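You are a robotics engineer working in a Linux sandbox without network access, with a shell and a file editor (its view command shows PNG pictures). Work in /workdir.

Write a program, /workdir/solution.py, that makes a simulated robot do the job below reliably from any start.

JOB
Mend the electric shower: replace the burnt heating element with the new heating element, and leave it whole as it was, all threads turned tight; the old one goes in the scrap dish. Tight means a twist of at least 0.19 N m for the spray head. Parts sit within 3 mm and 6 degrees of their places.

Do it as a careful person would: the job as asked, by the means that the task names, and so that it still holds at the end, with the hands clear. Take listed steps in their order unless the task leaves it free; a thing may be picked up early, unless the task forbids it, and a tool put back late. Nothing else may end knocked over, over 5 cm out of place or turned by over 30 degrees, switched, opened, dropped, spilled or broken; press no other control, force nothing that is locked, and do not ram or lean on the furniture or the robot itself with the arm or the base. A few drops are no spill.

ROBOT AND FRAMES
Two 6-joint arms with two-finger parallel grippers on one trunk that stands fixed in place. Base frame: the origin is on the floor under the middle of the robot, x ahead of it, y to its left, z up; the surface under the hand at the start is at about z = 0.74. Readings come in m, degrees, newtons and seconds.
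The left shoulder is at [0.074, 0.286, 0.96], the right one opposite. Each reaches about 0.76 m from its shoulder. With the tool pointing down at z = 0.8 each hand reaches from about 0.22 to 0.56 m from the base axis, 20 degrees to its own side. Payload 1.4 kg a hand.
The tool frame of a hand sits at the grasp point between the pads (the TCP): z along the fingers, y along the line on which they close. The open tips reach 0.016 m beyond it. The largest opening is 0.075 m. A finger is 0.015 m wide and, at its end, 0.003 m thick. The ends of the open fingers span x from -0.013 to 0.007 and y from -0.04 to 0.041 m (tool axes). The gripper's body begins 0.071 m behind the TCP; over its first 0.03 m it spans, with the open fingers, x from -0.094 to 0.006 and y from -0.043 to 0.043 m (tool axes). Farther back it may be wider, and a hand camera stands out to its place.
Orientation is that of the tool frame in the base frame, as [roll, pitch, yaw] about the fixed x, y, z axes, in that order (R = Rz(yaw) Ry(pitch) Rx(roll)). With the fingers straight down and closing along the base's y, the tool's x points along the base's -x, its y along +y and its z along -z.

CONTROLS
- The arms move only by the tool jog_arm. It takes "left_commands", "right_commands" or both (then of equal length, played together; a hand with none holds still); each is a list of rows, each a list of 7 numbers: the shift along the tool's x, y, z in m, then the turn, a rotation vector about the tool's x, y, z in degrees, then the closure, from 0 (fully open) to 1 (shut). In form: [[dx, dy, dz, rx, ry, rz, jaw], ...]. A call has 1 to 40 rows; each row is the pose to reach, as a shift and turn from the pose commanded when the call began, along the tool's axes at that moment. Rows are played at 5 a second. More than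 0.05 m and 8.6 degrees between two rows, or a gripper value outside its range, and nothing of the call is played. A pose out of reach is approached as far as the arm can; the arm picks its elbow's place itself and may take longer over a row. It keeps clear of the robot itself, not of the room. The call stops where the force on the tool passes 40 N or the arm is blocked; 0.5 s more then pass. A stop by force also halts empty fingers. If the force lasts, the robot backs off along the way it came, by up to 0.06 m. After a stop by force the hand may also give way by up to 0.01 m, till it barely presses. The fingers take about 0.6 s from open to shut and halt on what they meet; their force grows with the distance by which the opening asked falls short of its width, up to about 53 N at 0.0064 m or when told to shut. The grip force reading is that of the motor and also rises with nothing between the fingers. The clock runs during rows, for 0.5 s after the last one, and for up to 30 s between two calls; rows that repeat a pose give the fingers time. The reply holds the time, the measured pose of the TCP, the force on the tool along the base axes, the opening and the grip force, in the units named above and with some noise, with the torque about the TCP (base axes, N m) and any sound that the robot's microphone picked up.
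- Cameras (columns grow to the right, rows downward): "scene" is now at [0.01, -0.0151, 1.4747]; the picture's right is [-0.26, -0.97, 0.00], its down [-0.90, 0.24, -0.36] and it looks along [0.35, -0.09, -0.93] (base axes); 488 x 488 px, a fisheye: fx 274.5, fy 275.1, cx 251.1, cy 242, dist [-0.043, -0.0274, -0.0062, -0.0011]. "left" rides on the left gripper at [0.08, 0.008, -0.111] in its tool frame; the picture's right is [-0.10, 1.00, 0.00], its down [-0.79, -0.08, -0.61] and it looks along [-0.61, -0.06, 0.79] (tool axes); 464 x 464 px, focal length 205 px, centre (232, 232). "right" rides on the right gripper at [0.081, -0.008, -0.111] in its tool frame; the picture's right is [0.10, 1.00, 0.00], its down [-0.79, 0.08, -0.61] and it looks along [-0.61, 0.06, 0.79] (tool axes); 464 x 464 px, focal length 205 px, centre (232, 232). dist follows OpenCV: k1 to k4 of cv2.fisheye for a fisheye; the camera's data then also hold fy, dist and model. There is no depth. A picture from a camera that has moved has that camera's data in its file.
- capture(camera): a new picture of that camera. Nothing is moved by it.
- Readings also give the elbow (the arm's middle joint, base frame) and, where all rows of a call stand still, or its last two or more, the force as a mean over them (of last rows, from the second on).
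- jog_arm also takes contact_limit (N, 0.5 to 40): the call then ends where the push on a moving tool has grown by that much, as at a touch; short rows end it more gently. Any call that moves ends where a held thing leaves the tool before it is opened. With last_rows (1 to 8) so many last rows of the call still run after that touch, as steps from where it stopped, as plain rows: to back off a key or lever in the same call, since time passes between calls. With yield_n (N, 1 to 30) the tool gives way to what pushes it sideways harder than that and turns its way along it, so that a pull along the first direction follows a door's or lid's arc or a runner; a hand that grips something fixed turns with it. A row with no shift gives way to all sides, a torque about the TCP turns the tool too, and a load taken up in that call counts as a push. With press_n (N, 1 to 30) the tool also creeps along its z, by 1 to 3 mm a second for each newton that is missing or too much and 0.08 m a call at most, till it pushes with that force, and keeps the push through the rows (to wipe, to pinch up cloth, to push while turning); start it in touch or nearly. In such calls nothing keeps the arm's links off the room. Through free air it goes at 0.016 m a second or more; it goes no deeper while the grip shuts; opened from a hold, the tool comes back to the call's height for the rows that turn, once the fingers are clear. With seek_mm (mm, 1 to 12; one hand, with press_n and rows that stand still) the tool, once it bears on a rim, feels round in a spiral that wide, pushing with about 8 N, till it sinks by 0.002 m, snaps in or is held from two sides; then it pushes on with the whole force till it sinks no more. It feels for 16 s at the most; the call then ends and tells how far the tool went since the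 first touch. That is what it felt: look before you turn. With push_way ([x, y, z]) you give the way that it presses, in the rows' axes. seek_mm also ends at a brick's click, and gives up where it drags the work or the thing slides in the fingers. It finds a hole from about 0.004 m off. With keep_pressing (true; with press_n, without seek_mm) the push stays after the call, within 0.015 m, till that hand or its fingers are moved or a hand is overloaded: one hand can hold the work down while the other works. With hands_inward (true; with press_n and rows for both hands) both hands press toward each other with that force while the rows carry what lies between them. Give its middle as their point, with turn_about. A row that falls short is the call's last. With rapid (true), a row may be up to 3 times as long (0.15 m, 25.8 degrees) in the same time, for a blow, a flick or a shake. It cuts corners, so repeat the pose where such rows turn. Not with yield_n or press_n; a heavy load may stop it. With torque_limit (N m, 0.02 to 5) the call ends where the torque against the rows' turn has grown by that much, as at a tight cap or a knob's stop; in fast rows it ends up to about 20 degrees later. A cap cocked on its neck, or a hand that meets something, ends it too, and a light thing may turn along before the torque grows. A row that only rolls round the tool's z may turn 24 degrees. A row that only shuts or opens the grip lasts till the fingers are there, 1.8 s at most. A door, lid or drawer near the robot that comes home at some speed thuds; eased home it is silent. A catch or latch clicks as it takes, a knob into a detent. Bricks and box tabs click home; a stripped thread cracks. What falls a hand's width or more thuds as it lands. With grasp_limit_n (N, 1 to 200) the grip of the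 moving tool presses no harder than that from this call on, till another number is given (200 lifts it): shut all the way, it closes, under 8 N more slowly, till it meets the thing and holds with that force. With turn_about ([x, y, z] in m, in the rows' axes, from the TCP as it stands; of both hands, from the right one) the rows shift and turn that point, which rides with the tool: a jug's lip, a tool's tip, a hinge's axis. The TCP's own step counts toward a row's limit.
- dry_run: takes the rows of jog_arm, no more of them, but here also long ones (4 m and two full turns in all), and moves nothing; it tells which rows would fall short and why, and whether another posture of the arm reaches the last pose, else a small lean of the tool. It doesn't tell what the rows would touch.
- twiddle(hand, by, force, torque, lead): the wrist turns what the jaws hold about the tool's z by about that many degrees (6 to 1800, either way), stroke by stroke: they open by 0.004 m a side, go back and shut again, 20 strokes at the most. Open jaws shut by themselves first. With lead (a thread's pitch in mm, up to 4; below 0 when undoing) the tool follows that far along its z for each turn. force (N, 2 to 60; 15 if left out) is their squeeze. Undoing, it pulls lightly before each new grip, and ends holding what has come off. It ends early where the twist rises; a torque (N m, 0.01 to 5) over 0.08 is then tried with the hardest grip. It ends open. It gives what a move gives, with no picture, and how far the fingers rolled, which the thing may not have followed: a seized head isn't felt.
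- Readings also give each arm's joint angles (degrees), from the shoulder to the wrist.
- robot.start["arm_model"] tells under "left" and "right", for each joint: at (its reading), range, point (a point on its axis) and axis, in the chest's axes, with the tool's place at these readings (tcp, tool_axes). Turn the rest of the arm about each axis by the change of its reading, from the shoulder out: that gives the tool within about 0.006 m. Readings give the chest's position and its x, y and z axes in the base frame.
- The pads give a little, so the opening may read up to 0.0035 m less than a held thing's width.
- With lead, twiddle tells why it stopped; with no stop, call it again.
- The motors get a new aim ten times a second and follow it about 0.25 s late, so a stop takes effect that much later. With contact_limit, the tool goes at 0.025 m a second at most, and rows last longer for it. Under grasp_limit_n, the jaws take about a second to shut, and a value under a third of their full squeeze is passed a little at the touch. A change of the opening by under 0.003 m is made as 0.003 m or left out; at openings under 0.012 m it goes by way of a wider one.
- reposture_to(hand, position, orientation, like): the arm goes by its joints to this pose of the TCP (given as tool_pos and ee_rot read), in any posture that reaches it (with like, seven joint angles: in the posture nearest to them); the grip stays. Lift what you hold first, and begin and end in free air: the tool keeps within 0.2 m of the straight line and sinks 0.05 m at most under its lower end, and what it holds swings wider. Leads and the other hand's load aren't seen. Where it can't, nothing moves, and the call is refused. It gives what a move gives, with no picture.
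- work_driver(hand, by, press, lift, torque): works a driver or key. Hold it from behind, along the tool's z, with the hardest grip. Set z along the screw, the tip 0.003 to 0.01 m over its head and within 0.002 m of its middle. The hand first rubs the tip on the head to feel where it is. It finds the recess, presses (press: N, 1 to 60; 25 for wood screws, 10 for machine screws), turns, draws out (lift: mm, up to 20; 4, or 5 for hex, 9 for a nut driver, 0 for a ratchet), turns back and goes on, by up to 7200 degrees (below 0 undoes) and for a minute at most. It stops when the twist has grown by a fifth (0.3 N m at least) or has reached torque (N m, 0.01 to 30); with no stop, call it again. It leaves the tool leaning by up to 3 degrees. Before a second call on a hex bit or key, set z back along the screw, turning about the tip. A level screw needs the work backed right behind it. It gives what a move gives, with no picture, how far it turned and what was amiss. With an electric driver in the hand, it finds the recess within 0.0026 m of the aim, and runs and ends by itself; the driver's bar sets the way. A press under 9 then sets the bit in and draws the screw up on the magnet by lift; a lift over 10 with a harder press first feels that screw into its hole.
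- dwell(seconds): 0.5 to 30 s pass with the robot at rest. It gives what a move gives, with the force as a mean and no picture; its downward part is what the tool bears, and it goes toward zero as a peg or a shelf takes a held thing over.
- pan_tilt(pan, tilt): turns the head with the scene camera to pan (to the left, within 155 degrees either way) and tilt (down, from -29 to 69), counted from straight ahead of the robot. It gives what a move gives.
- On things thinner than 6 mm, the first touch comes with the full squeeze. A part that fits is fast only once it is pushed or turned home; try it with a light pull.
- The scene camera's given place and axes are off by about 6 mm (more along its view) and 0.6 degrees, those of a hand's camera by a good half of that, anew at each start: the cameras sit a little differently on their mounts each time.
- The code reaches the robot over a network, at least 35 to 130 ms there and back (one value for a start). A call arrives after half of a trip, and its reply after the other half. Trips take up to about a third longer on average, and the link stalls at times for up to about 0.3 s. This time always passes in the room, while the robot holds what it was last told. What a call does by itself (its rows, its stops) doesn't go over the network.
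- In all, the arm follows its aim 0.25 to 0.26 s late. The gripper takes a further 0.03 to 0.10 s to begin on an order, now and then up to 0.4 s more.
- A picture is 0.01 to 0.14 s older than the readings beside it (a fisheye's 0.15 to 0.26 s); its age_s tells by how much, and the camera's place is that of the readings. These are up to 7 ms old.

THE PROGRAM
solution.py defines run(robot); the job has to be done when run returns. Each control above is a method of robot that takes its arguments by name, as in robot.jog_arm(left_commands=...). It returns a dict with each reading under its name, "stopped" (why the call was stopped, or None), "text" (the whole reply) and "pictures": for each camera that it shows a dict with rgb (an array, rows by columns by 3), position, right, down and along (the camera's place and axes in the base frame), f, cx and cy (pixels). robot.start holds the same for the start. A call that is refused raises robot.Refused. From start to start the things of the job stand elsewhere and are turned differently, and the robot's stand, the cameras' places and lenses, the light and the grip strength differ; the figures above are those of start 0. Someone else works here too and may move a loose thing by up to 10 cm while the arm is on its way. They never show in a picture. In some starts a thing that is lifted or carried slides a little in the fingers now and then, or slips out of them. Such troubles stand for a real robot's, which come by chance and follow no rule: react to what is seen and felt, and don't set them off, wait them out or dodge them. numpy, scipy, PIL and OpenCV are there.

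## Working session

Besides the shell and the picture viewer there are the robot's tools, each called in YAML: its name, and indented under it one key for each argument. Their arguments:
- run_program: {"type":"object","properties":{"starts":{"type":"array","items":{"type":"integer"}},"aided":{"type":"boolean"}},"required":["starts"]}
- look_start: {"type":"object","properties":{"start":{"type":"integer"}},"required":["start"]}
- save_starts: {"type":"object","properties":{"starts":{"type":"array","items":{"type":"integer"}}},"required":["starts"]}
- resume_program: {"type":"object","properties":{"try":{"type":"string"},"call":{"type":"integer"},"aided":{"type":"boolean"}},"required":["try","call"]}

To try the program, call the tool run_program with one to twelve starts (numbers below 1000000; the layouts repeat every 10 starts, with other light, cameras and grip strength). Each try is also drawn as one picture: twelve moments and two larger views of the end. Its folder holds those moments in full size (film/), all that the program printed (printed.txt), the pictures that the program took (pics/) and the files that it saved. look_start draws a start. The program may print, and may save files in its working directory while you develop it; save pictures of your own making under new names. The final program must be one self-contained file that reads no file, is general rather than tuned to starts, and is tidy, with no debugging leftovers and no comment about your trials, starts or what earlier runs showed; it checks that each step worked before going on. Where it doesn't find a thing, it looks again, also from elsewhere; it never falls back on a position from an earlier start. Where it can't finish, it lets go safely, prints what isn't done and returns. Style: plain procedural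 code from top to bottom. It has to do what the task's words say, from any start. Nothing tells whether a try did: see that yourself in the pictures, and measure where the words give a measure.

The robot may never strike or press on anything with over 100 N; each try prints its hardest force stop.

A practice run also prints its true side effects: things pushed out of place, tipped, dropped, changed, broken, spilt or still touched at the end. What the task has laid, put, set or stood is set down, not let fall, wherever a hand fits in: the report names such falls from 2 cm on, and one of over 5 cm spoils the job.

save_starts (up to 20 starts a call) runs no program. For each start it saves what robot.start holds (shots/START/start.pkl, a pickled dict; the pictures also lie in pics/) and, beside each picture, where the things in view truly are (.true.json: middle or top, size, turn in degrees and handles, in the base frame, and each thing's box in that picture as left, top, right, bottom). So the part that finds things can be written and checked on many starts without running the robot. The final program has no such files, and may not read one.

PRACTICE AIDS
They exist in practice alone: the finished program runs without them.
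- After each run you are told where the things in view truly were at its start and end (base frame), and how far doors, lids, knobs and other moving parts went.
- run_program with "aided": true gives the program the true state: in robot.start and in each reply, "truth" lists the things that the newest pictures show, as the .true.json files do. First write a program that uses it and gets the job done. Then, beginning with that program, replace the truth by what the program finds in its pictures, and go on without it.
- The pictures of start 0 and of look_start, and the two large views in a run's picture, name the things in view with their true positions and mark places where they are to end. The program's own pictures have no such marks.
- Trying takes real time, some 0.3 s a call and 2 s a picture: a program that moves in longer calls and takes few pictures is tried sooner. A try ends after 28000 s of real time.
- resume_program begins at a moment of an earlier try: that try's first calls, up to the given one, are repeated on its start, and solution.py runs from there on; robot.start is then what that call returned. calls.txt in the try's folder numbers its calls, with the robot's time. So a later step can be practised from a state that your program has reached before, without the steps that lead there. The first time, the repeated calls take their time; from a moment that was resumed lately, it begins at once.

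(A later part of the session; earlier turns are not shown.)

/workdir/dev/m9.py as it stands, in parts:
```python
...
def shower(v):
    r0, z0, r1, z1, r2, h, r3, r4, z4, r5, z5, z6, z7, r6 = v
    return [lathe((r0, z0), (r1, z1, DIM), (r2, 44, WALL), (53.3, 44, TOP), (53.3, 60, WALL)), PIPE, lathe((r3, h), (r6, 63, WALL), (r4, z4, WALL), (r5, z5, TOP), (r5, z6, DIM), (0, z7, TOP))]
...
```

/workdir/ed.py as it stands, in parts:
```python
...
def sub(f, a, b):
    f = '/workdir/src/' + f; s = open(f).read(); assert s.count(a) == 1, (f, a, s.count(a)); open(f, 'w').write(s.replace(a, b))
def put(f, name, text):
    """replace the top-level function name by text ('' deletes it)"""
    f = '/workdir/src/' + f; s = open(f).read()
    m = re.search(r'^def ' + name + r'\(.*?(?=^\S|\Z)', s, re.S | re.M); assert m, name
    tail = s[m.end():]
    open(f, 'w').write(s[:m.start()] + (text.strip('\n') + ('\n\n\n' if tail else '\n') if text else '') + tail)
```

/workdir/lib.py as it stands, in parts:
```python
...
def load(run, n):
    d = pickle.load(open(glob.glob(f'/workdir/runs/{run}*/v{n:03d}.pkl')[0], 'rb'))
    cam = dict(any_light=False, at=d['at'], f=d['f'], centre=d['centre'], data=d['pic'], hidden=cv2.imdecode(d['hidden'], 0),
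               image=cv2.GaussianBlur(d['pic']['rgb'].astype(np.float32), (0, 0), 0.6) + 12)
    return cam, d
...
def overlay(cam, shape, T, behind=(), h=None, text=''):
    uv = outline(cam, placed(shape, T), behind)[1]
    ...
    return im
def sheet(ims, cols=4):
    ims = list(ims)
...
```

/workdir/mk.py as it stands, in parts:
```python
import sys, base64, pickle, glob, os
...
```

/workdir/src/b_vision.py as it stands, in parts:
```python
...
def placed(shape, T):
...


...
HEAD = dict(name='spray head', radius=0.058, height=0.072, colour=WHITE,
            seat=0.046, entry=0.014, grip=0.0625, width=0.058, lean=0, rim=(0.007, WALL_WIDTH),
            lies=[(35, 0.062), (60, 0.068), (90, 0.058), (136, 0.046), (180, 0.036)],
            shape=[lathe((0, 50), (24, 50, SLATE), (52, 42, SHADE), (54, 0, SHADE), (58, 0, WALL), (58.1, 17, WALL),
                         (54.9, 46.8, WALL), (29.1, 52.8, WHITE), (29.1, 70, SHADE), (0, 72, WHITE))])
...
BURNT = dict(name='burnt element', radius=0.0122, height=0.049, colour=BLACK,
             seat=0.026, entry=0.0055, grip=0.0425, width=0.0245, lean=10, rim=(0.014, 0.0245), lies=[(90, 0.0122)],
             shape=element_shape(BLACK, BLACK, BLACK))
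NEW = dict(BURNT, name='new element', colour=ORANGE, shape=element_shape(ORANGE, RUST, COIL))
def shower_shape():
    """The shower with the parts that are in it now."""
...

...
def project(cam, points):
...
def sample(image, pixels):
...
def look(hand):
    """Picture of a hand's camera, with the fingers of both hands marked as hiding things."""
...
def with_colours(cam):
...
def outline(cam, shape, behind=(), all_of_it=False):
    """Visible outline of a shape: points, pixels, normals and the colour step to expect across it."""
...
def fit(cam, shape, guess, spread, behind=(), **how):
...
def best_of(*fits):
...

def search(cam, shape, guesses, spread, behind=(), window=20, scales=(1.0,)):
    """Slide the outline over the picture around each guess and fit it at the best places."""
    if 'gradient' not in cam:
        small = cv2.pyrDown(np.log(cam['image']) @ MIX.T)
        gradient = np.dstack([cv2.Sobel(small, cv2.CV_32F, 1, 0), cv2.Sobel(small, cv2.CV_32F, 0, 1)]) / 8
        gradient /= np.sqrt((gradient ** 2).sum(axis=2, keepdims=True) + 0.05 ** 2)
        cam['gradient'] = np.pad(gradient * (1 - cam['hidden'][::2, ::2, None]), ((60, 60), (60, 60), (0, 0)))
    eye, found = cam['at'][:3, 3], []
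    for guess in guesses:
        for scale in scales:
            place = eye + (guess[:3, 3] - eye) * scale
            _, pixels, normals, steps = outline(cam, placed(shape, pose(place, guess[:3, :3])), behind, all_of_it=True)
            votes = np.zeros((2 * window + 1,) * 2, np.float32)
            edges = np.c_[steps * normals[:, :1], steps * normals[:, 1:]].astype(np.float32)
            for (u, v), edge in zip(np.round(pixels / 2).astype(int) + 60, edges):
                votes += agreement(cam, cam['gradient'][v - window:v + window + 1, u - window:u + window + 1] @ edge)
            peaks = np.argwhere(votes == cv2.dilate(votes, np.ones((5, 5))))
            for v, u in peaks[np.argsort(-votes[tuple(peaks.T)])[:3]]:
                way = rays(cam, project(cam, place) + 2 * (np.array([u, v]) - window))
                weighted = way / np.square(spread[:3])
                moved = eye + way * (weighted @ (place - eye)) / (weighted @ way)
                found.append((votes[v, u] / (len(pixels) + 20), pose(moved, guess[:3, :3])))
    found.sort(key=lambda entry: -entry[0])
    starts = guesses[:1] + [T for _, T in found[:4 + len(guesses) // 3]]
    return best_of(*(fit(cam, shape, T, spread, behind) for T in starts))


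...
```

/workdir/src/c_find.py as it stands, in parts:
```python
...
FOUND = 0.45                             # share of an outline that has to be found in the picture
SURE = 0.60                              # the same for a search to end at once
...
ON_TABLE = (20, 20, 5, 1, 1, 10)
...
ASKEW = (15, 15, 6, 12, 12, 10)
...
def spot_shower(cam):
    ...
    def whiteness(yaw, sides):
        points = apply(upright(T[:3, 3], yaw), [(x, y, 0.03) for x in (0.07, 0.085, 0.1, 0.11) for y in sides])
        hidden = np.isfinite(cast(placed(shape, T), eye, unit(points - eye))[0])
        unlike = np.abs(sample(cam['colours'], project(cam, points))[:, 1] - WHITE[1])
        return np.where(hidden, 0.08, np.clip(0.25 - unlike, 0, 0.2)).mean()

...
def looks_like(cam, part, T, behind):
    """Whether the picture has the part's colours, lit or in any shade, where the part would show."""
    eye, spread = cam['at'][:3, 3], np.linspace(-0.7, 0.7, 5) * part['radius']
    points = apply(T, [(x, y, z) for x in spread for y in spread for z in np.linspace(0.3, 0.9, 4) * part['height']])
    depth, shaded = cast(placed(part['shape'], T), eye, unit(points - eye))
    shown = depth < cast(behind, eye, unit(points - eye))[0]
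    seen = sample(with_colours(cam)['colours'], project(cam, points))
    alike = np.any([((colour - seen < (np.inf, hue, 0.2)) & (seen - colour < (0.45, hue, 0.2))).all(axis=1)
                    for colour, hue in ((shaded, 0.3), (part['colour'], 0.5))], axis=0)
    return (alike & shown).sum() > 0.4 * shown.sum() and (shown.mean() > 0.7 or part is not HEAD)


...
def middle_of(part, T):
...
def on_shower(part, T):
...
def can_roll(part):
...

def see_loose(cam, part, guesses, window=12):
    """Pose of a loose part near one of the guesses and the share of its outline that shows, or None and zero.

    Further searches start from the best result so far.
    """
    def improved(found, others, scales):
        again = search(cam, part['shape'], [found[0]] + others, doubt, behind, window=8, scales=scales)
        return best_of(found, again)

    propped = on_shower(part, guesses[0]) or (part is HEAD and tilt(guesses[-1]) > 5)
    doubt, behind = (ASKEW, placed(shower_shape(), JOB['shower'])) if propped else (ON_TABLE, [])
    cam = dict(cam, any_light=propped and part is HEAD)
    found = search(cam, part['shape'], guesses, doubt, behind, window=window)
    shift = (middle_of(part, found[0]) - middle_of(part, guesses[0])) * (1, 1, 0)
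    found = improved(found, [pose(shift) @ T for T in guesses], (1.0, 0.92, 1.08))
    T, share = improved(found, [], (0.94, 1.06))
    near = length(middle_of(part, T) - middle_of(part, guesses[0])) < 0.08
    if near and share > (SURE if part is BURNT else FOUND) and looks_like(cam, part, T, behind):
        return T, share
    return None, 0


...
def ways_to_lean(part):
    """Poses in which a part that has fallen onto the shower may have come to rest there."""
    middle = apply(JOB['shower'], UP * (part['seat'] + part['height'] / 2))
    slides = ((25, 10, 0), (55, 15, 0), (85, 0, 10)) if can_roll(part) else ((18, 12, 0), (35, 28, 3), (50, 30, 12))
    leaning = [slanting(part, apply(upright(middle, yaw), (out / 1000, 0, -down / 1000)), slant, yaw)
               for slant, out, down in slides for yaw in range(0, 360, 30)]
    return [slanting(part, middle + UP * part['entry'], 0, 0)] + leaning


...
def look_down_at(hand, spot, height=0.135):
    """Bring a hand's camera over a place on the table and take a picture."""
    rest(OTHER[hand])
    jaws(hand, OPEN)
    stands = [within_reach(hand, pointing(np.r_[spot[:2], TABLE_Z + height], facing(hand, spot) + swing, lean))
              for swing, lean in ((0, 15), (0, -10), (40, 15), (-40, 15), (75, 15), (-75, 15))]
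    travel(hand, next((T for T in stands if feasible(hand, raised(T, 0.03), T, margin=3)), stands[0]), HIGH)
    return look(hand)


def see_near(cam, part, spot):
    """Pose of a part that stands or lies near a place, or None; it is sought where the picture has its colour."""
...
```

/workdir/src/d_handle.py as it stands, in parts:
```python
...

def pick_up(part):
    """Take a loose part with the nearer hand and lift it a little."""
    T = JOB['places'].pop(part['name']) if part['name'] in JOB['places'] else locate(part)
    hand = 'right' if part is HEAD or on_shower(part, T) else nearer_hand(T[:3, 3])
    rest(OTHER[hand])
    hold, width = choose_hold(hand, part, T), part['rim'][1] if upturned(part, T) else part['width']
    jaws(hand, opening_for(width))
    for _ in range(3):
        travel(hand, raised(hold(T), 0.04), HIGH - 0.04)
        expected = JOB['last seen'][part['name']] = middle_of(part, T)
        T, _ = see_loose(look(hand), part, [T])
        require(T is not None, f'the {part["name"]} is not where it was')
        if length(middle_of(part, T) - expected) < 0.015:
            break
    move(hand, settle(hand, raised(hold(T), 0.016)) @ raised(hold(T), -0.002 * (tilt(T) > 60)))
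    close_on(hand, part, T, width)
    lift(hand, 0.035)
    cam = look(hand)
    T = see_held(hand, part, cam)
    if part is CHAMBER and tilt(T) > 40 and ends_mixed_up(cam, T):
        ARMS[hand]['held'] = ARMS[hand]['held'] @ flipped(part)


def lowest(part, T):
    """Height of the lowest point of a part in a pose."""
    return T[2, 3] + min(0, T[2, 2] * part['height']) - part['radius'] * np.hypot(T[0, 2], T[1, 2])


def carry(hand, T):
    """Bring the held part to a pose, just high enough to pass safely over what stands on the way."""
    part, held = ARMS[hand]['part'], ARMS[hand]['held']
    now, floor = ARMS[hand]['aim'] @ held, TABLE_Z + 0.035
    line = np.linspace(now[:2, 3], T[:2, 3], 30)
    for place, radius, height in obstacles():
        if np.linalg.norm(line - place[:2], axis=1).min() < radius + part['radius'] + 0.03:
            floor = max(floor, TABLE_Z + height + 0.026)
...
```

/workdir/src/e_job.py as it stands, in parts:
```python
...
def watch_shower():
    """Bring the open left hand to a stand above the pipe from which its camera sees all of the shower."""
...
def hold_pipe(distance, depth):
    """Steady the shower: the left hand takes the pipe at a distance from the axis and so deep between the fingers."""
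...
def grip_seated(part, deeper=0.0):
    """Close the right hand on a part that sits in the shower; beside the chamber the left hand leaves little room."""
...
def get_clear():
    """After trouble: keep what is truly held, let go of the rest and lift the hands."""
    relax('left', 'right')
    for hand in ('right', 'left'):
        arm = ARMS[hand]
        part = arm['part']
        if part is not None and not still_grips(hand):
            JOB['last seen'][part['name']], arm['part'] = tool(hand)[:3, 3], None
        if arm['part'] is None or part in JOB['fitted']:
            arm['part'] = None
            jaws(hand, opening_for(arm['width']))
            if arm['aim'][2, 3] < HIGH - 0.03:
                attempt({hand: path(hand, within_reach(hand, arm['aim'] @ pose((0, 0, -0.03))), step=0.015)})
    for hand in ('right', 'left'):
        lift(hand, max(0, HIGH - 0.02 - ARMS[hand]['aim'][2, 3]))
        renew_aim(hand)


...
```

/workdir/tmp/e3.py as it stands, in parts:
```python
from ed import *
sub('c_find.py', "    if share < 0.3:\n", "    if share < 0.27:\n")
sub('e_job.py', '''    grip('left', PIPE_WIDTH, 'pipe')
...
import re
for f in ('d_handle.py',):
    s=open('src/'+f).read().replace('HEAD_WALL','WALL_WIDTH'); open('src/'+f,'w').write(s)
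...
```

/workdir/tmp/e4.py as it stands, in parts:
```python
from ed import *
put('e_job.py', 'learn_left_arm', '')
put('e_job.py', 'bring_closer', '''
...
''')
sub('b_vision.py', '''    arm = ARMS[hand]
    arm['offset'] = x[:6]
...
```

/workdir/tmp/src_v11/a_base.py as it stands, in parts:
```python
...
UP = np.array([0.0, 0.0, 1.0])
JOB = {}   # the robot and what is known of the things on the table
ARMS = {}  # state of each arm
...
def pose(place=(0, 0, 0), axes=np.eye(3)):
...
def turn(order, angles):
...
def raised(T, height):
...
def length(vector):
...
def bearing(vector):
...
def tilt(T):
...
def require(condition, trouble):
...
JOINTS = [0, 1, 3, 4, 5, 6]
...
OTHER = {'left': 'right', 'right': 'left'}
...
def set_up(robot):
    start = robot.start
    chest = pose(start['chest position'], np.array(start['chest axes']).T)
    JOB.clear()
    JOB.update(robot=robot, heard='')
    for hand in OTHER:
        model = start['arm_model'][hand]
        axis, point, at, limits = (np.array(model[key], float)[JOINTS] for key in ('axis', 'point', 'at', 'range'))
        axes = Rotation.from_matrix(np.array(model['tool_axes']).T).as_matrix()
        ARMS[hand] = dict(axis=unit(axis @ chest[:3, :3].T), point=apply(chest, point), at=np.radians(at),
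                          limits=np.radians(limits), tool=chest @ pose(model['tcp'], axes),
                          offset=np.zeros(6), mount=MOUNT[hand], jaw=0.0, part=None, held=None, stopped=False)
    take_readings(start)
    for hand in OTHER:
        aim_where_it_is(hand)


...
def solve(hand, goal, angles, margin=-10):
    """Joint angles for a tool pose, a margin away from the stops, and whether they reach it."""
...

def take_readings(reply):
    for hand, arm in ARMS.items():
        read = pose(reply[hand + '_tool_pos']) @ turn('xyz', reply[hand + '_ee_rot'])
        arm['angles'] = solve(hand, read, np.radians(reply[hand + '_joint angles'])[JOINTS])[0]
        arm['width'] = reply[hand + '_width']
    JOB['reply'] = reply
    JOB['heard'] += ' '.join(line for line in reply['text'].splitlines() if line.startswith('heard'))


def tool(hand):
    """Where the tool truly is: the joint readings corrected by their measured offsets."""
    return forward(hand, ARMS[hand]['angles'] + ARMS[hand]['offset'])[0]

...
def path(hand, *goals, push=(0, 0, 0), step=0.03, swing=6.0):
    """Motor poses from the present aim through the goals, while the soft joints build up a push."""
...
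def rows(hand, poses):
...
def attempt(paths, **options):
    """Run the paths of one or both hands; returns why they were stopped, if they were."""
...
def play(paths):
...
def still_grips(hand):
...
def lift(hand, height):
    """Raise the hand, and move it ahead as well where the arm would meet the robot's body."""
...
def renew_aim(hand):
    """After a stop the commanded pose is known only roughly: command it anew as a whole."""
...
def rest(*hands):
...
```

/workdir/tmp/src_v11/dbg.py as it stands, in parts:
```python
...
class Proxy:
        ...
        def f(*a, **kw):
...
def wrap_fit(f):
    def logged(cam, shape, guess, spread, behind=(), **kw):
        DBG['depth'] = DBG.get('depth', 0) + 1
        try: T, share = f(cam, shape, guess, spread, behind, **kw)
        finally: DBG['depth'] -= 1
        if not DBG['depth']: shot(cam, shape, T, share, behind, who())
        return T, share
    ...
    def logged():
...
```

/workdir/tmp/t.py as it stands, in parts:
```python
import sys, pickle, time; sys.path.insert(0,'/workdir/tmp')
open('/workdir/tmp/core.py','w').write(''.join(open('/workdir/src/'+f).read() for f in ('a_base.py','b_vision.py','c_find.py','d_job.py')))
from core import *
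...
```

resume_program:
  try: "076_start228"
  call: 734
  aided: true

```text
start 228: the program ran to its end; ended at 1046 s after 45 calls; force stops 0; side effects: none; picture: runs/078_start228/film.png
truly, at the start (base frame, m): electric shower middle [0.503, -0.029, 0.77], turned -105.0 degrees; new heating element middle [0.361, -0.157, 0.752], turned -30.0 degrees; spray head middle [0.498, -0.047, 0.822], turned -105.0 degrees; scrap dish top [0.479, 0.195, 0.744], turned -90.0 degrees; card holder middle [0.501, -0.256, 0.747], turned -87.0 degrees; scrap dish middle [0.479, 0.195, 0.752], turned -90.0 degrees
truly, at the end (base frame, m): electric shower middle [0.496, -0.029, 0.77], turned -104.0 degrees; baffle plate middle [0.328, 0.243, 0.752], turned -28.0 degrees; spray head middle [0.491, -0.046, 0.822], turned -32.0 degrees; burnt heating element middle [0.483, 0.203, 0.757], turned -69.0 degrees; scrap dish top [0.479, 0.195, 0.744], turned -90.0 degrees; card holder middle [0.501, -0.256, 0.747], turned -87.0 degrees; scrap dish middle [0.479, 0.195, 0.752], turned -90.0 degrees
The shower is mended.
```

```bash
cd /workdir && grep -v "^  #" runs/078_start228/log.txt | cut -c1-170 | head -40; grep -E "grip|heard" runs/078_start228/log.txt | cut -c1-200
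```

```text
== end call 734 t=990.7 
dict_keys(['burnt element']) ['new element', 'heating chamber', 'spray head']
   dish [483.  197.5 744. ] [ 96. 129.]
v1 locate/see_near/see_loose share 0.85 [ 388.8 -258.5  762.6] yaw180.0 tilt[0.3 0. ]
v2 see_near/see_loose/improved share 0.85 [ 388.8 -258.5  762.5] yaw180.0 tilt[ 0.5 -0. ]
v3 see_near/see_loose/improved share 0.85 [ 388.9 -258.5  762.3] yaw180.0 tilt[0.6 0. ]
v4 fetch/pick_up/see_loose share 0.86 [ 386.5 -259.2  764.2] yaw180.0 tilt[ 0.2 -0. ]
v5 pick_up/see_loose/improved share 0.86 [ 386.6 -259.2  764.3] yaw179.9 tilt[-0.1 -0.1]
v6 pick_up/see_loose/improved share 0.86 [ 386.6 -259.2  764.3] yaw179.9 tilt[-0.3 -0.1]
v7 fetch/pick_up/see_held share 0.73 [ 382.8 -259.4  792.1] yaw179.8 tilt[-0.3  0.1]
   lean 162.03938059730777 -1.5223349376831916
v8 fetch/hand_over/see_held share 0.58 [449.5   1.3 940.6] yaw119.2 tilt[ 0.2 55.9]
v9 fetch/hand_over/see_held share 0.62 [449.7   8.8 938.2] yaw96.7 tilt[-2.8 29.7]
v10 hand_over/see_in_depth/see_offered share 0.76 [446.5  -2.3 936.3] yaw118.2 tilt[ 0.2 55.8]
v11 hand_over/see_in_depth/see_offered share 0.90 [451.2 -11.3 943.2] yaw117.6 tilt[ 0.4 55.7]
   crossing [-0.9  1.1 -2. ]
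   held before [-2.5  0.6  8.3]
v12 fetch/hand_over/see_held share 0.71 [449.8  -8.8 942.2] yaw115.1 tilt[ 0.5 55.3]
   held after [-3.8  0.2  7.1]
   lean 11.309847378448872 16.85145040684334
v13 park/set_down/see_held share 0.64 [325.2 234.7 758.2] yaw173.3 tilt[-2.9  1.8]
   truth: electric  [0.496, -0.029, 0.77] y-104.0 t0 [0.74, 0.8] | baffle pl [0.328, 0.243, 0.752] y-28.0 t0 [0.74, 0.765] | spray hea [0.491, -0.046, 0.822] y-32.0 t0 [0
left offset [ 2.5 -2.4  2.5 -1.4  1.   1.1] mount [ 1.8 -0.9 -3.5]
right offset [-0.3  0.2  0.8  3.6  0.3 -0. ] mount [2.7 2.4 1.9]
  #749 t1005 close_on/grip/jaws r n1 p[ 406.5 -253.   772.4] lag[1.  1.9 2.6][ 0.  -0.1  0. ] F[-0.4, -0.6, 1.5] T[-0.01, -0.03, 0.02] w0.0569 stops so far: 1, the hardest at 40 N
  #766 t1026 close_on/grip/jaws l n1 p[467.7  32.6 936.7] lag[-3.5 -1.8  4.9][ 0.1 -1.  -0.4] F[-0.7, 0.7, -0.7] T[0.01, 0.0, -0.2] w0.0206 stops so far: 1, the hardest at 40 N
```

```bash
cd /workdir && python3 mk.py from=076_start220:7 last=8; cat runs/076_start220/printed.txt | cut -c1-200; grep -E "^== 7|SHOVE" runs/076_start220/log.txt | cut -c1-400
```

```text
resume 076_start220 call 227
shove [-96.  28.   0.]
Trouble in the step "take off the spray head": the left hand does not see the shower where it was
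shove [-39. -31.   0.]
Trouble in the step "lay the burnt element in the dish": the burnt element is not where it was
Trouble in the step "lay the burnt element in the dish": the fingers missed the burnt element
Trouble in the step "lay the burnt element in the dish": the fingers missed the burnt element
Trouble in the step "lay the burnt element in the dish": a move was stopped: stopped in row 2 (right hand): the force on the tool passed its limit at 42 N (the readings are from after the stop); the c
Not done: lay the burnt element in the dish, fit the new element, fit the heating chamber, fit the baffle plate, put on the spray head, screw the spray head tight, put the shower back, take the hands 
SHOVE [-95.9  28.4   0. ]
SHOVED electric  [0.283, 0.006, 0.77] y-72.0 t0 [0.74, 0.8] | new heati [0.512, -0.335, 0.771] y-67.0 t0 [0.747, 0.796] | spray hea [0.288, -0.011, 0.822] y-72.0 t0 [0.786, 0.858] | card hold [0.512, -0.335, 0.747] y-67.0 t0 [0.74, 0.754] | scrap dis [0.483, 0.173, 0.752] y-76.0 t0 [0.74, 0.765]
== 7 call 227 t=323.5 electric  [0.365, -0.018, 0.77] y-77.0 t0 [0.74, 0.8] | new heati [0.512, -0.335, 0.771] y-67.0 t0 [0.747, 0.796] | heating c [0.444, -0.187, 0.768] y-68.0 t0 [0.74, 0.796] | spray hea [0.329, -0.27, 0.776] y-5.0 t0 [0.74, 0.812] | burnt hea [0.391, -0.029, 0.785] y-91.0 t75 [0.762, 0.809] | scrap dis [0.483, 0.173, 0.752] y-76.0 t0 [0.74, 0.765] | card hold [0.512, -0.335, 0
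SHOVE [-39.3 -30.9   0. ]
SHOVED electric  [0.335, -0.047, 0.77] y-74.0 t0 [0.74, 0.8] | new heati [0.512, -0.335, 0.771] y-67.0 t0 [0.747, 0.796] | heating c [0.444, -0.187, 0.768] y-68.0 t0 [0.74, 0.796] | spray hea [0.329, -0.27, 0.776] y-5.0 t0 [0.74, 0.812] | burnt hea [0.362, -0.056, 0.785] y-87.0 t75 [0.762, 0.809] | card hold [0.512, -0.335, 0.747] y-67.0 t0 [0.74, 0.754] | scrap dis [0.483, 0.173, 0.752] y-76.0 t0
== 7r2 call 268 t=366.3 electric  [0.335, -0.047, 0.77] y-73.0 t0 [0.74, 0.8] | baffle pl [0.364, -0.411, 0.752] y-110.0 t0 [0.74, 0.765] | new heati [0.512, -0.335, 0.771] y-67.0 t0 [0.747, 0.796] | heating c [0.444, -0.187, 0.768] y-68.0 t0 [0.74, 0.796] | spray hea [0.329, -0.27, 0.776] y-5.0 t0 [0.74, 0.812] | burnt hea [0.362, -0.056, 0.785] y-87.0 t75 [0.762, 0.809] | scrap dis [0.483, 0.173
== 7r3 call 291 t=391.7 electric  [0.345, -0.056, 0.77] y-19.0 t0 [0.74, 0.8] | baffle pl [0.364, -0.411, 0.752] y-110.0 t0 [0.74, 0.765] | new heati [0.512, -0.335, 0.771] y-67.0 t0 [0.747, 0.796] | heating c [0.444, -0.187, 0.768] y-68.0 t0 [0.74, 0.796] | spray hea [0.329, -0.27, 0.776] y-5.0 t0 [0.74, 0.812] | burnt hea [0.368, -0.04, 0.785] y-32.0 t75 [0.762, 0.809] | scrap dis [0.483, 0.173,
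== 7r4 call 316 t=419.3 electric  [0.347, -0.099, 0.77] y-20.0 t0 [0.74, 0.8] | baffle pl [0.364, -0.411, 0.752] y-110.0 t0 [0.74, 0.765] | new heati [0.512, -0.335, 0.771] y-67.0 t0 [0.747, 0.796] | heating c [0.444, -0.187, 0.768] y-68.0 t0 [0.74, 0.796] | spray hea [0.329, -0.27, 0.776] y-5.0 t0 [0.74, 0.812] | burnt hea [0.37, -0.083, 0.785] y-33.0 t76 [0.762, 0.808] | scrap dis [0.483, 0.173,
```

resume_program:
  try: "076_start220"
  call: 227
  aided: true

```text
start 220: the program ran to its end; ended at 487 s after 150 calls; force stops 0; side effects: none; picture: runs/079_start220/film.png
truly, at the start (base frame, m): electric shower middle [0.537, -0.132, 0.77], turned -80.0 degrees; new heating element middle [0.512, -0.335, 0.771], turned -67.0 degrees; spray head middle [0.54, -0.15, 0.822], turned -80.0 degrees; scrap dish top [0.483, 0.173, 0.744], turned -76.0 degrees; card holder middle [0.512, -0.335, 0.747], turned -67.0 degrees; scrap dish middle [0.483, 0.173, 0.752], turned -76.0 degrees
truly, at the end (base frame, m): electric shower middle [0.467, 0.172, 0.785], turned -53.0 degrees; baffle plate middle [0.364, -0.411, 0.752], turned -110.0 degrees; new heating element middle [0.512, -0.335, 0.771], turned -67.0 degrees; heating chamber middle [0.444, -0.187, 0.768], turned -68.0 degrees; spray head middle [0.329, -0.27, 0.776], turned -5.0 degrees; burnt heating element middle [0.499, 0.175, 0.792], turned -48.0 degrees; scrap dish top [0.48, 0.172, 0.744], turned -75.0 degrees; card holder middle [0.512, -0.335, 0.747], turned -67.0 degrees; scrap dish middle [0.48, 0.172, 0.752], turned -75.0 degrees
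truly, parts that move: kitchen light switch slides from 0 (shut) to 4 (open) mm: -0 at the start, -0 to -0 on the way, -0 at the end
Trouble in the step "lay the burnt element in the dish": the burnt element has slipped out of the fingers
Trouble in the step "lay the burnt element in the dish": the burnt element is not where it was
Trouble in the step "lay the burnt element in the dish": the fingers missed the burnt element
Trouble in the step "lay the burnt element in the dish": the burnt element is not where it was
The shower is mended.
```

```bash
cd /workdir && grep -E "^v|TROUB|grip|heard|^==" runs/079_start220/log.txt | grep -v improved | cut -c1-190 | head -70
```

```text
== 7 call 227 t=323.5 
TROUBLE lay the burnt element in the dish the burnt element has slipped out of the fingers
== 7r2 call 240 t=337.1 electric  [0.365, -0.018, 0.77] y-77.0 t0 [0.74, 0.8] | baffle pl [0.364, -0.411, 0.752] y-110.0 t0 [0.74, 0.765] | new heati [0.512, -0.335, 0.771] y-67.0 t0 [0.747,
v1 locate/see_near/see_loose share 0.51 [464.5 108.6 742.4] yaw0.0 tilt[0.9 0.6]
v4 locate/see_near/see_loose share 0.33 [338.3 468.9 755.9] yaw6.0 tilt[57.2  3.1]
v7 locate/see_near/see_loose share 0.11 [ 354.5 -612.7  753. ] yaw-88.2 tilt[-4.8 57.1]
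v10 pick_up/locate/look_on_shower share 0.77 [373.6 -39.9 741.5] yaw100.7 tilt[-0.1 -0.5]
v11 locate/look_on_shower/see_loose share 0.83 [370.8 -35.2 767.5] yaw-119.7 tilt[-14.7 -21.6]
v14 pick_up/locate/look_on_shower share 0.81 [375.2 -42.4 741. ] yaw101.0 tilt[-0. -0.]
v15 locate/look_on_shower/see_loose share 0.77 [442.8 -38.4 779.8] yaw1.7 tilt[-56.7  -4.2]
v18 scrap/pick_up/see_loose share 0.62 [384.7 -38.7 771. ] yaw7.7 tilt[56.5  9.5]
v21 scrap/pick_up/see_loose share 0.77 [372.4 -37.9 784.4] yaw-170.5 tilt[55.8 10. ]
  #274 t384 close_on/grip/jaws r n1 p[377.4 -23.6 794.3] lag[-0.3  1.   3.2][ 0.1 -0.2 -0. ] F[0.7, 0.0, 3.2] T[0.0, -0.06, -0.01] w0.0238 
v24 scrap/pick_up/see_held share 0.65 [357.7 -42.5 807.2] yaw-172.9 tilt[55.8 10.9]
v25 pass_across/lay/see_loose share 0.65 [394.6 226.2 754.4] yaw148.7 tilt[-47.4  32.2]
v28 pass_across/pick_up/see_loose share 0.32 [423.6 205.2 757.4] yaw151.9 tilt[-49.2  29.4]
TROUBLE lay the burnt element in the dish the burnt element is not where it was
== 7r3 call 300 t=413.1 electric  [0.314, 0.181, 0.77] y-33.0 t0 [0.74, 0.8] | new heati [0.512, -0.335, 0.771] y-67.0 t0 [0.747, 0.796] | heating c [0.444, -0.187, 0.768] y-68.0 t0 [0.74, 0
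v31 locate/see_near/see_loose share 0.62 [360.3 161.5 754.5] yaw90.4 tilt[ 3.1 57.2]
v34 scrap/pick_up/see_loose share 0.59 [332.  161.3 776.8] yaw-127.1 tilt[35.9 44.7]
  #314 t428 close_on/grip/jaws l n1 p[335.  184.5 783.2] lag[ 0.5 -0.3  1.6][ 0.1 -0.2  0. ] F[0.6, -0.4, 3.7] T[-0.03, -0.04, 0.0] w0.0357 
TROUBLE lay the burnt element in the dish the fingers missed the burnt element
== 7r4 call 322 t=434.8 electric  [0.314, 0.181, 0.77] y-33.0 t0 [0.74, 0.8] | baffle pl [0.364, -0.411, 0.752] y-110.0 t0 [0.74, 0.765] | new heati [0.512, -0.335, 0.771] y-67.0 t0 [0.747, 
v37 locate/see_near/see_loose share 0.61 [346.7 178.5 732.6] yaw0.0 tilt[0.6 0.7]
v40 scrap/pick_up/see_loose share 0.54 [351.9 176.2 727.2] yaw0.7 tilt[1.6 2. ]
TROUBLE lay the burnt element in the dish the burnt element is not where it was
== 7r5 call 340 t=450.1 electric  [0.314, 0.181, 0.77] y-33.0 t0 [0.74, 0.8] | baffle pl [0.364, -0.411, 0.752] y-110.0 t0 [0.74, 0.765] | new heati [0.512, -0.335, 0.771] y-67.0 t0 [0.747, 
v43 locate/see_near/see_loose share 0.64 [363.  218.2 754.1] yaw91.0 tilt[ -2.5 -57.2]
v46 scrap/pick_up/see_loose share 0.74 [336.4 166.5 779.3] yaw-123.2 tilt[33.5 46.5]
  #353 t464 close_on/grip/jaws l n1 p[336.5 185.7 787.1] lag[2.7 2.4 3.4][ 1.1 -0.8 -0.3] F[-0.5, -0.8, 3.1] T[0.14, -0.01, 0.04] w0.0238 
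v49 scrap/pick_up/see_held share 0.59 [333.4 168.9 808.7] yaw-140.8 tilt[33.4 46.4]
v50 scrap/pick_up/see_held share 0.69 [327.7 166.3 796.4] yaw62.9 tilt[34.5 43.2]
v51 scrap/look_into_dish/see_held share 0.55 [433.2 179.  843.9] yaw-27.1 tilt[ 54.4 -17.3]
v52 scrap/look_into_dish/see_held share 0.80 [438.7 176.1 826.5] yaw-18.1 tilt[21.9 -6.7]
v53 scrap/look_into_dish/see_held share 0.83 [438.7 175.9 826.4] yaw-18.1 tilt[21.9 -6.6]
v54 scrap/look_into_dish/see_held share 0.84 [439.2 175.8 826.1] yaw-18.1 tilt[21.9 -6.5]
v55 scrap/lay/see_loose share 0.65 [502.6 138.  747.7] yaw-121.6 tilt[47.6 31.9]
== end call 377 t=487.3 electric  [0.467, 0.172, 0.785] y-53.0 t21 [0.733, 0.838] | baffle pl [0.364, -0.411, 0.752] y-110.0 t0 [0.74, 0.765] | new heati [0.512, -0.335, 0.771] y-67.0 t0 [0.
```

```bash
cd /workdir && grep -E "^  #2(0[5-9]|1[0-9]|2[0-7]) " runs/076_start220/log.txt | grep " r n" | cut -c1-260; python3 - <<'E'
from lib import *
ims=[]
for n in (10,14,18,21,24,25,46,52):
    ims.append(cv2.imread(f'/workdir/runs/079_start220/v{n:03d}.jpg'))
sheet(ims)
E
```

```text
  #205 t301 pull_out/grip_seated/jaws r n1 p[ 441.4 -185.2  822.9] lag[ 0.2  0.3 -3.8][-0.2  0.1  0.1] F[-0.1, 0.7, -0.6] T[0.01, -0.03, -0.03] w0.0488 
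  #206 t304 pull_out/grip_seated/travel r n10 p[375.  -30.8 860. ] lag[0.7 1.  3.2][ 0.3 -0.1  0.4] F[0.9, -0.4, 0.5] T[0.0, 0.06, 0.04] w0.0488 
  #208 t306 pull_out/grip_seated/settle r n3 p[372.9 -28.5 832. ] lag[0.1 2.6 3.5][0.1 0.1 0.5] F[1.8, 1.6, -0.1] T[-0.04, 0.06, 0.01] w0.0488 
  #209 t307 pull_out/grip_seated/settle r n2 p[372.8 -32.8 826. ] lag[0.  0.4 0.3][0.1 0.1 0.3] F[2.2, 2.1, 0.4] T[-0.02, 0.03, -0.03] w0.0488 
  #210 t308 pull_out/grip_seated/settle r n2 p[372.5 -31.1 827.9] lag[-0.3  0.8  0.2][ 0.2 -0.1  0.5] F[2.3, 2.3, 0.7] T[-0.03, 0.04, 0.07] w0.0488 
  #211 t309 g/pull_out/grip_seated r n2 p[373.8 -31.3 810.5] lag[0.7 0.6 2.7][ 0.4 -0.3  0.3] F[-1.4, -0.2, 0.0] T[0.0, 0.03, -0.01] w0.0488 
  #212 t310 close_on/grip/jaws r n1 p[373.3 -30.6 809.7] lag[0.2 1.3 1.9][ 0.3 -0.1  0.1] F[-0.8, -1.1, 2.3] T[0.05, -0.06, 0.04] w0.0239 
  #214 t311 g/pull_out r n3 p[374.2 -32.5 811. ] lag[ -9.2   3.8 -15.4][0.5 2.3 0.4] F[-2.0, 1.2, -5.6] T[-0.05, -0.15, 0.04] w0.0239 
  #216 t312 g/pull_out r n2 p[375.  -32.7 812.1] lag[-13.3   6.1 -23.7][0.4 3.1 0.6] F[0.6, 5.7, -10.0] T[-0.33, -0.12, 0.0] w0.0239 
  #218 t314 g/pull_out r n2 p[374.7 -34.4 812.6] lag[-18.3   7.1 -32.7][0.2 4.3 0.7] F[-0.6, 4.8, -12.1] T[-0.35, -0.11, 0.05] w0.0239 
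  #220 t315 g/pull_out r n2 p[376.1 -35.7 814. ] lag[-21.4   8.7 -40.9][-0.1  5.2  1. ] F[-1.3, 5.4, -17.0] T[-0.45, -0.1, -0.02] w0.0239 
  #222 t316 g/pull_out r n2 p[407.4 -39.  872.2] lag[5.7 8.5 7.6][ 2.8 -1.2 -0.2] F[-0.4, -0.1, -0.4] T[-0.02, 0.04, 0.0] w0.0 heard: pop stopped in row 2 (right hand): the held thing left the tool; the commanded pose is now the measured one
  #223 t318 g/pull_out r n7 p[ 405.2 -162.7  878.6] lag[-1.4 -2.4 -1.3][-0.9  0.2 -0.3] F[3.5, 2.1, -0.5] T[-0.05, 0.02, -0.02] w0.0 
  #227 t324 g/pull_out/renew_aim r n0 p[ 406.3 -160.5  879.8] lag[-0.3 -0.2 -0.1][-0.   0.2 -0.2] F[1.7, 0.3, 0.5] T[-0.07, 0.02, -0.06] w0.0 
```

View /workdir/tmp/m.png

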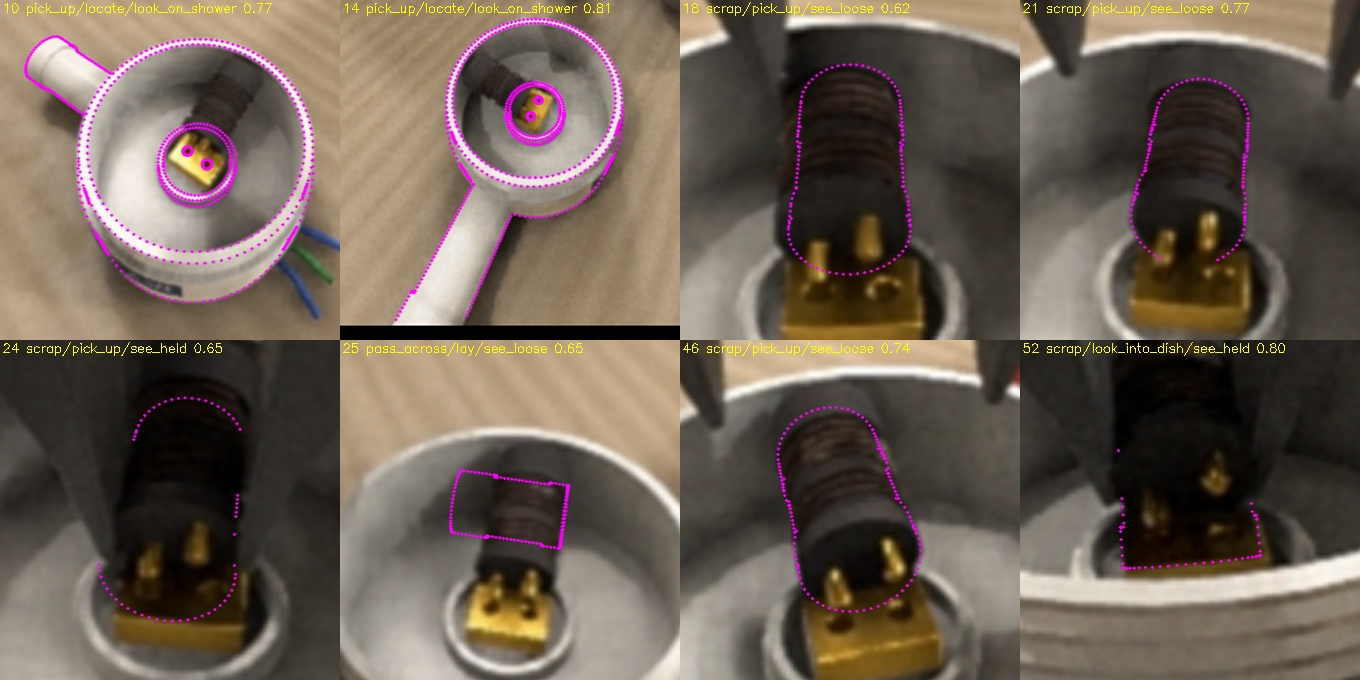

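```bash
cd /workdir && python3 - <<'E'
from ed import *
put('a_base.py', 'take_readings', '''
def take_readings(reply):
    for hand, arm in ARMS.items():
        was_holding = arm['part'] is not None and still_grips(hand)
        read = pose(reply[hand + '_tool_pos']) @ turn('xyz', reply[hand + '_ee_rot'])
        arm['angles'] = solve(hand, read, np.radians(reply[hand + '_joint angles'])[JOINTS])[0]
        arm['width'] = reply[hand + '_width']
        if was_holding:
            JOB['last seen'][arm['part']['name']] = tool(hand)[:3, 3]
    JOB['reply'] = reply
    JOB['heard'] += ' '.join(line for line in reply['text'].splitlines() if line.startswith('heard'))
''')
sub('e_job.py', '''        part = arm['part']
        if part is not None and not still_grips(hand):
            JOB['last seen'][part['name']], arm['part'] = tool(hand)[:3, 3], None
        if arm['part'] is None or part in JOB['fitted']:
''', '''        if arm['part'] is None or arm['part'] in JOB['fitted'] or not still_grips(hand):
''')
put('e_job.py', 'pull_out', '''
def pull_free(part):
    """Pull harder and harder on the gripped part, the left hand pushing back, until it comes out of the shower."""
    start, outward, JOB['heard'] = ARMS['right']['aim'], 0.3 * JOB['shower'][:3, 0], ''
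    for force in range(8, 60, 4):
        before = dict(ARMS['left'])
        paths = {hand: path(hand, ARMS[hand]['aim'], push=force * way)
                 for hand, way in (('right', UP - outward), ('left', outward - 0.7 * UP))}
        if 'short' in JOB['robot'].dry_run(**rows('left', paths['left']))['text']:
            ARMS['left'] = before
            del paths['left']
        stopped = attempt(paths)
        out = 'pop' in JOB['heard'] or (tool('right')[2, 3] - start[2, 3] > 0.04 and not stopped)
        if out or stopped:
            break
    require(out, f'the {part["name"]} does not come out')
    JOB['fitted'] = [other for other in JOB['fitted'] if other is not part]
    above = raised(start, 0.072)
    goals = {'right': (above, pose(-0.13 * JOB['shower'][:3, 0]) @ above), 'left': (raised(ARMS['left']['aim'], 0.008),)}
    ARMS['right'].update(aim=tool('right'), push=np.zeros(3))
    if attempt({hand: path(hand, *goals[hand]) for hand in OTHER}):
        play({hand: path(hand, *goals[hand]) for hand in OTHER})
    watch_shower()
    for hand in OTHER:
        renew_aim(hand)


def pull_out(part):
    if part in JOB['fitted']:
        hold_pipe(0.070, 0.012)
        grip_seated(part, 0.012 if part is BURNT else 0.008)
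        pull_free(part)
''')
sub('d_handle.py', '''def pick_up(part):''', '''def may_be_wedged(part, T):
    """An element that topples over its pins falls across the shower and can jam between socket and wall."""
    return part in (BURNT, NEW) and on_shower(part, T) and tilt(T) > 60 and abs(T[:3, 2] @ JOB['shower'][:3, 0]) < 0.6


def pick_up(part):''')
sub('d_handle.py', '''    rest(OTHER[hand])
    hold, width = choose_hold''', '''    wedged = may_be_wedged(part, T)
    rest(hand if wedged else OTHER[hand])
    if wedged:
        hold_pipe(0.084, 0)
    hold, width = choose_hold''')
sub('d_handle.py', '''    lift(hand, 0.035)
    cam = look(hand)''', '''    if wedged:
        pull_free(part)
    else:
        lift(hand, 0.035)
    cam = look(hand)''')
sub('c_find.py', '''    slides = ((25, 10, 0), (55, 15, 0), (85, 0, 10)) if can_roll(part) else ((18, 12, 0), (35, 28, 3), (50, 30, 12))
''', '''    slides = [(18, 12, 0), (35, 28, 3), (50, 30, 12)]
    if can_roll(part):
        slides = [(25, 10, 0), (55, 15, 0), (75, 23, 5), (85, 0, 10)]
''')
E
cat > tmp/t4.py <<'E'
from lib import *
ims=[]
for n in (10,14):
    cam,d=load('079',n)
    JOB.update(fitted=[],loose=0,shower=d['T'])
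    for h in OTHER: ARMS[h]=dict(part=None)
    behind=placed(shower_shape(),JOB['shower'])
    T,s=see_loose(cam,BURNT,ways_to_lean(BURNT),window=22)
    print(n,s,None if T is None else (middle_of(BURNT,T)*1000,tilt(T),bearing(T[:3,2])))
    R=[]
    for g in ways_to_lean(BURNT):
        T,s=fit(cam,BURNT['shape'],g,ASKEW,behind); R.append((s,T,looks_like(cam,BURNT,T,behind),len(outline(cam,placed(BURNT['shape'],T),behind)[0])))
    R.sort(key=lambda r:-r[0])
    for s,T,ok,k in R[:6]: print('  ',round(s,2),ok,k,middle_of(BURNT,T)*1000,round(tilt(T)),round(bearing(T[:3,2])))
    ims+=[overlay(cam,BURNT['shape'],T,behind,h=70,text=f'{s:.2f} {ok}') for s,T,ok,k in R[:2]+[r for r in R if r[2]][:2]]
sheet(ims)
E
python3 - < tmp/t4.py
```

```text
10 0 None
   0.85 False 106 [367.7 -47.4 784.9] 24 -153
   0.71 True 137 [393.8 -37.  793.8] 77 13
   0.7 True 126 [395.8 -34.  785.6] 60 5
   0.67 True 120 [385.8 -36.4 785.6] 16 -39
   0.59 False 133 [374.2 -41.4 785.7] 67 -150
   0.58 False 125 [376.8 -36.4 777.2] 96 -168
14 0.8705974238565853 (array([415.8, -46.3, 763.1]), 87.7699356349656, 0.6095410354532473)
   0.6 True 130 [395.1 -37.8 783.4] 59 20
   0.59 False 102 [380.  -43.8 773.1] 96 -172
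   0.58 True 114 [380.  -42.8 773.2] 108 -5
   0.56 False 95 [363.3 -30.8 798.5] 23 126
   0.55 False 155 [377.5 -41.5 780.2] 97 -164
   0.55 True 127 [384.7 -35.9 792.3] 23 61
```

View /workdir/tmp/m.png

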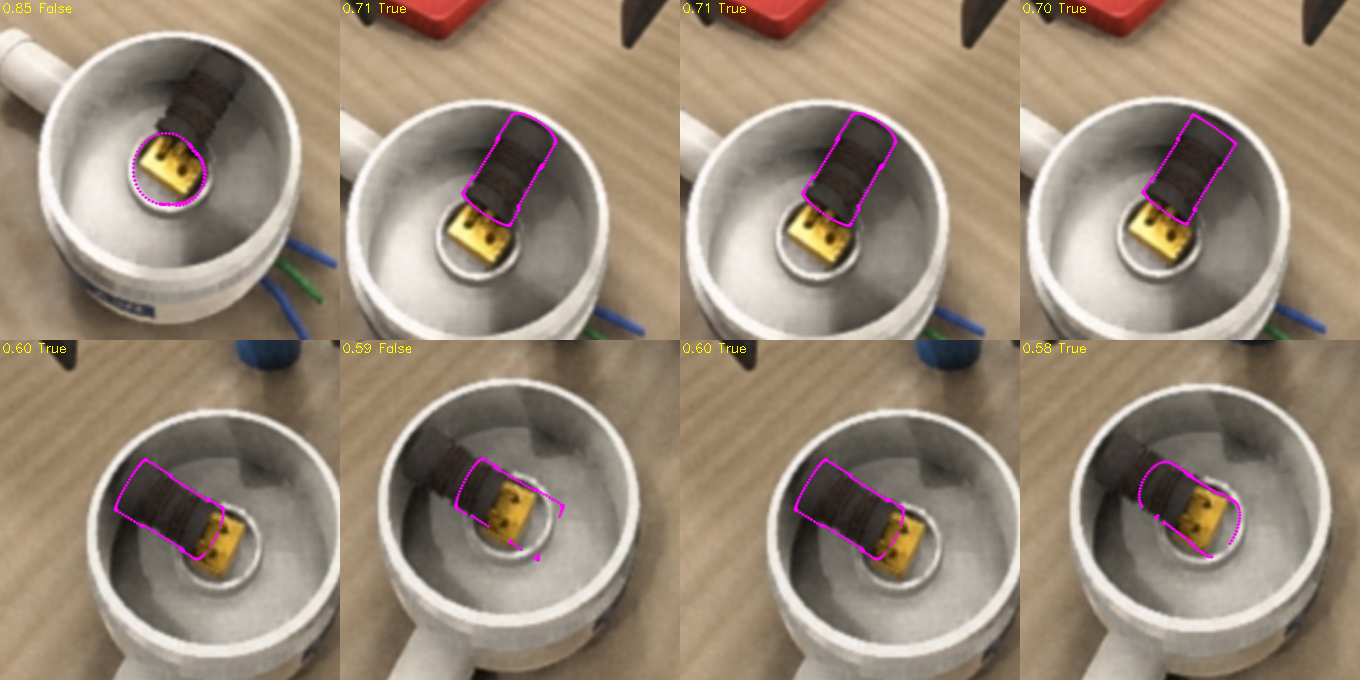

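```bash
cd /workdir && python3 - <<'E'
from ed import *
sub('b_vision.py', '''window=20, scales=(1.0,)):
    """Slide the outline over the picture around each guess and fit it at the best places."""''', '''window=20, scales=(1.0,), plausible=lambda T: True):
    """Slide the outline over the picture around each guess and fit it at the best places."""''')
sub('b_vision.py', '''    return best_of(*(fit(cam, shape, T, spread, behind) for T in starts))''', '''    fits = [fit(cam, shape, T, spread, behind) for T in starts]
    return best_of(*((T, share if plausible(T) else 0.3 * share) for T, share in fits))''')
sub('c_find.py', "sample(with_colours(cam)['colours'], project(cam, points))", "sample(cam['colours'], project(cam, points))")
sub('c_find.py', "and (shown.mean() > 0.7 or part is not HEAD)", "and shown.mean() > (0.7 if part is HEAD else 0.5)")
put('c_find.py', 'see_loose', '''
def see_loose(cam, part, guesses, window=12):
    """Pose of a loose part near one of the guesses and the share of its outline that shows, or None and zero.

    Further searches start from the best result so far.
    """
    def plausible(T):
        return length(middle_of(part, T) - middle_of(part, guesses[0])) < 0.08 and looks_like(cam, part, T, behind)

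    def improved(found, others, scales):
        return best_of(found, search(cam, part['shape'], [found[0]] + others, doubt, behind, 8, scales, plausible))

    propped = on_shower(part, guesses[0]) or (part is HEAD and tilt(guesses[-1]) > 5)
    doubt, behind = (ASKEW, placed(shower_shape(), JOB['shower'])) if propped else (ON_TABLE, [])
    cam = dict(with_colours(cam), any_light=propped and part is HEAD)
    found = search(cam, part['shape'], guesses, doubt, behind, window, plausible=plausible)
    shift = (middle_of(part, found[0]) - middle_of(part, guesses[0])) * (1, 1, 0)
    found = improved(found, [pose(shift) @ T for T in guesses], (1.0, 0.92, 1.08))
    T, share = improved(found, [], (0.94, 1.06))
    return (T, share) if share > (SURE if part is BURNT else FOUND) else (None, 0)
''')
sub('dbg.py', '''def logged(cam, shape, guess, spread, behind=(), **kw):''', '''def logged(cam, shape, guess, spread, behind=(), *a, **kw):''')
sub('dbg.py', '''f(cam, shape, guess, spread, behind, **kw)''', '''f(cam, shape, guess, spread, behind, *a, **kw)''')
E
cat > tmp/t4.py <<'E'
from lib import *
import time
for n in (10,14):
    cam,d=load('079',n)
    JOB.update(fitted=[],loose=0,shower=d['T'])
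    t=time.time();T,s=see_loose(cam,BURNT,ways_to_lean(BURNT),window=22)
    print(n,s,None if T is None else (middle_of(BURNT,T)*1000,tilt(T),bearing(T[:3,2])),time.time()-t)
for n,spot in ((1,(0.4645,0.1086)),(4,(0.338,0.469)),(7,(0.354,-0.6))):
    cam,d=load('079',n); T=see_near(cam,BURNT,np.r_[spot,0.765]); print(n,T if T is None else T[:3,3])
E
python3 - < tmp/t4.py; python3 mk.py from=076_start220:7 last=9
```

```text
10 0.7839789705135356 (array([398.4, -31.9, 780.7]), 52.15299116367567, 2.2759669378695975) 1.4782538414001465
14 0.8705974238565853 (array([415.8, -46.3, 763.1]), 87.7699356349656, 0.6095410354532473) 1.375056505203247
1 None
4 None
7 None
resume 076_start220 call 227
```

```bash
cd /workdir && python3 - <<'E'
from ed import *
sub('c_find.py', '''        return length(middle_of(part, T) - middle_of(part, guesses[0])) < 0.08 and looks_like(cam, part, T, behind)
''', '''        near = length(middle_of(part, T) - middle_of(part, guesses[0])) < 0.08
        return near and not through_floor(part, T) and looks_like(cam, part, T, behind)
''')
put('d_handle.py', 'lowest', '')
sub('c_find.py', '''def see_loose(''', '''def lowest(part, T):
    """Height of the lowest point of a part in a pose."""
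    return T[2, 3] + min(0, T[2, 2] * part['height']) - part['radius'] * np.hypot(T[0, 2], T[1, 2])


def through_floor(part, T):
    """Whether a small part in this pose would stick through the floor of the shower."""
    inside = length(middle_of(part, T)[:2] - JOB['shower'][:2, 3]) < 0.055
    return can_roll(part) and inside and lowest(part, T) < JOB['shower'][2, 3] + 0.02


def see_loose(''')
E
python3 - < tmp/t4.py; python3 mk.py from=076_start220:7 last=9
```

```text
10 0.718495379501051 (array([393. , -37.6, 796.5]), 42.65511768632616, 0.2822279993685285) 1.442096471786499
14 0.7706670859420038 (array([418.6, -40.2, 776.6]), 97.32975177106374, -175.77816873948868) 1.37687087059021
1 None
4 None
7 None
resume 076_start220 call 227
```

resume_program:
  try: "076_start220"
  call: 227
  aided: true

```text
start 220: the program ran to its end; ended at 531 s after 173 calls; force stops 0; side effects: none; picture: runs/080_start220/film.png
truly, at the start (base frame, m): electric shower middle [0.537, -0.132, 0.77], turned -80.0 degrees; new heating element middle [0.512, -0.335, 0.771], turned -67.0 degrees; spray head middle [0.54, -0.15, 0.822], turned -80.0 degrees; scrap dish top [0.483, 0.173, 0.744], turned -76.0 degrees; card holder middle [0.512, -0.335, 0.747], turned -67.0 degrees; scrap dish middle [0.483, 0.173, 0.752], turned -76.0 degrees
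truly, at the end (base frame, m): electric shower middle [0.361, -0.01, 0.77], turned -75.0 degrees; baffle plate middle [0.364, -0.411, 0.752], turned -110.0 degrees; new heating element middle [0.512, -0.335, 0.771], turned -67.0 degrees; heating chamber middle [0.444, -0.187, 0.768], turned -68.0 degrees; spray head middle [0.329, -0.27, 0.776], turned -5.0 degrees; burnt heating element middle [0.388, -0.021, 0.785], turned -85.0 degrees; scrap dish top [0.483, 0.173, 0.744], turned -76.0 degrees; card holder middle [0.512, -0.335, 0.747], turned -67.0 degrees; scrap dish middle [0.483, 0.173, 0.752], turned -76.0 degrees
Trouble in the step "lay the burnt element in the dish": the burnt element has slipped out of the fingers
Trouble in the step "lay the burnt element in the dish": the fingers missed the burnt element
Trouble in the step "lay the burnt element in the dish": the fingers missed the burnt element
Trouble in the step "lay the burnt element in the dish": a place is out of reach of the right hand
Trouble in the step "lay the burnt element in the dish": the fingers missed the burnt element
Trouble in the step "lay the burnt element in the dish": the fingers missed the burnt element
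Not done: lay the burnt element in the dish, fit the new element
```

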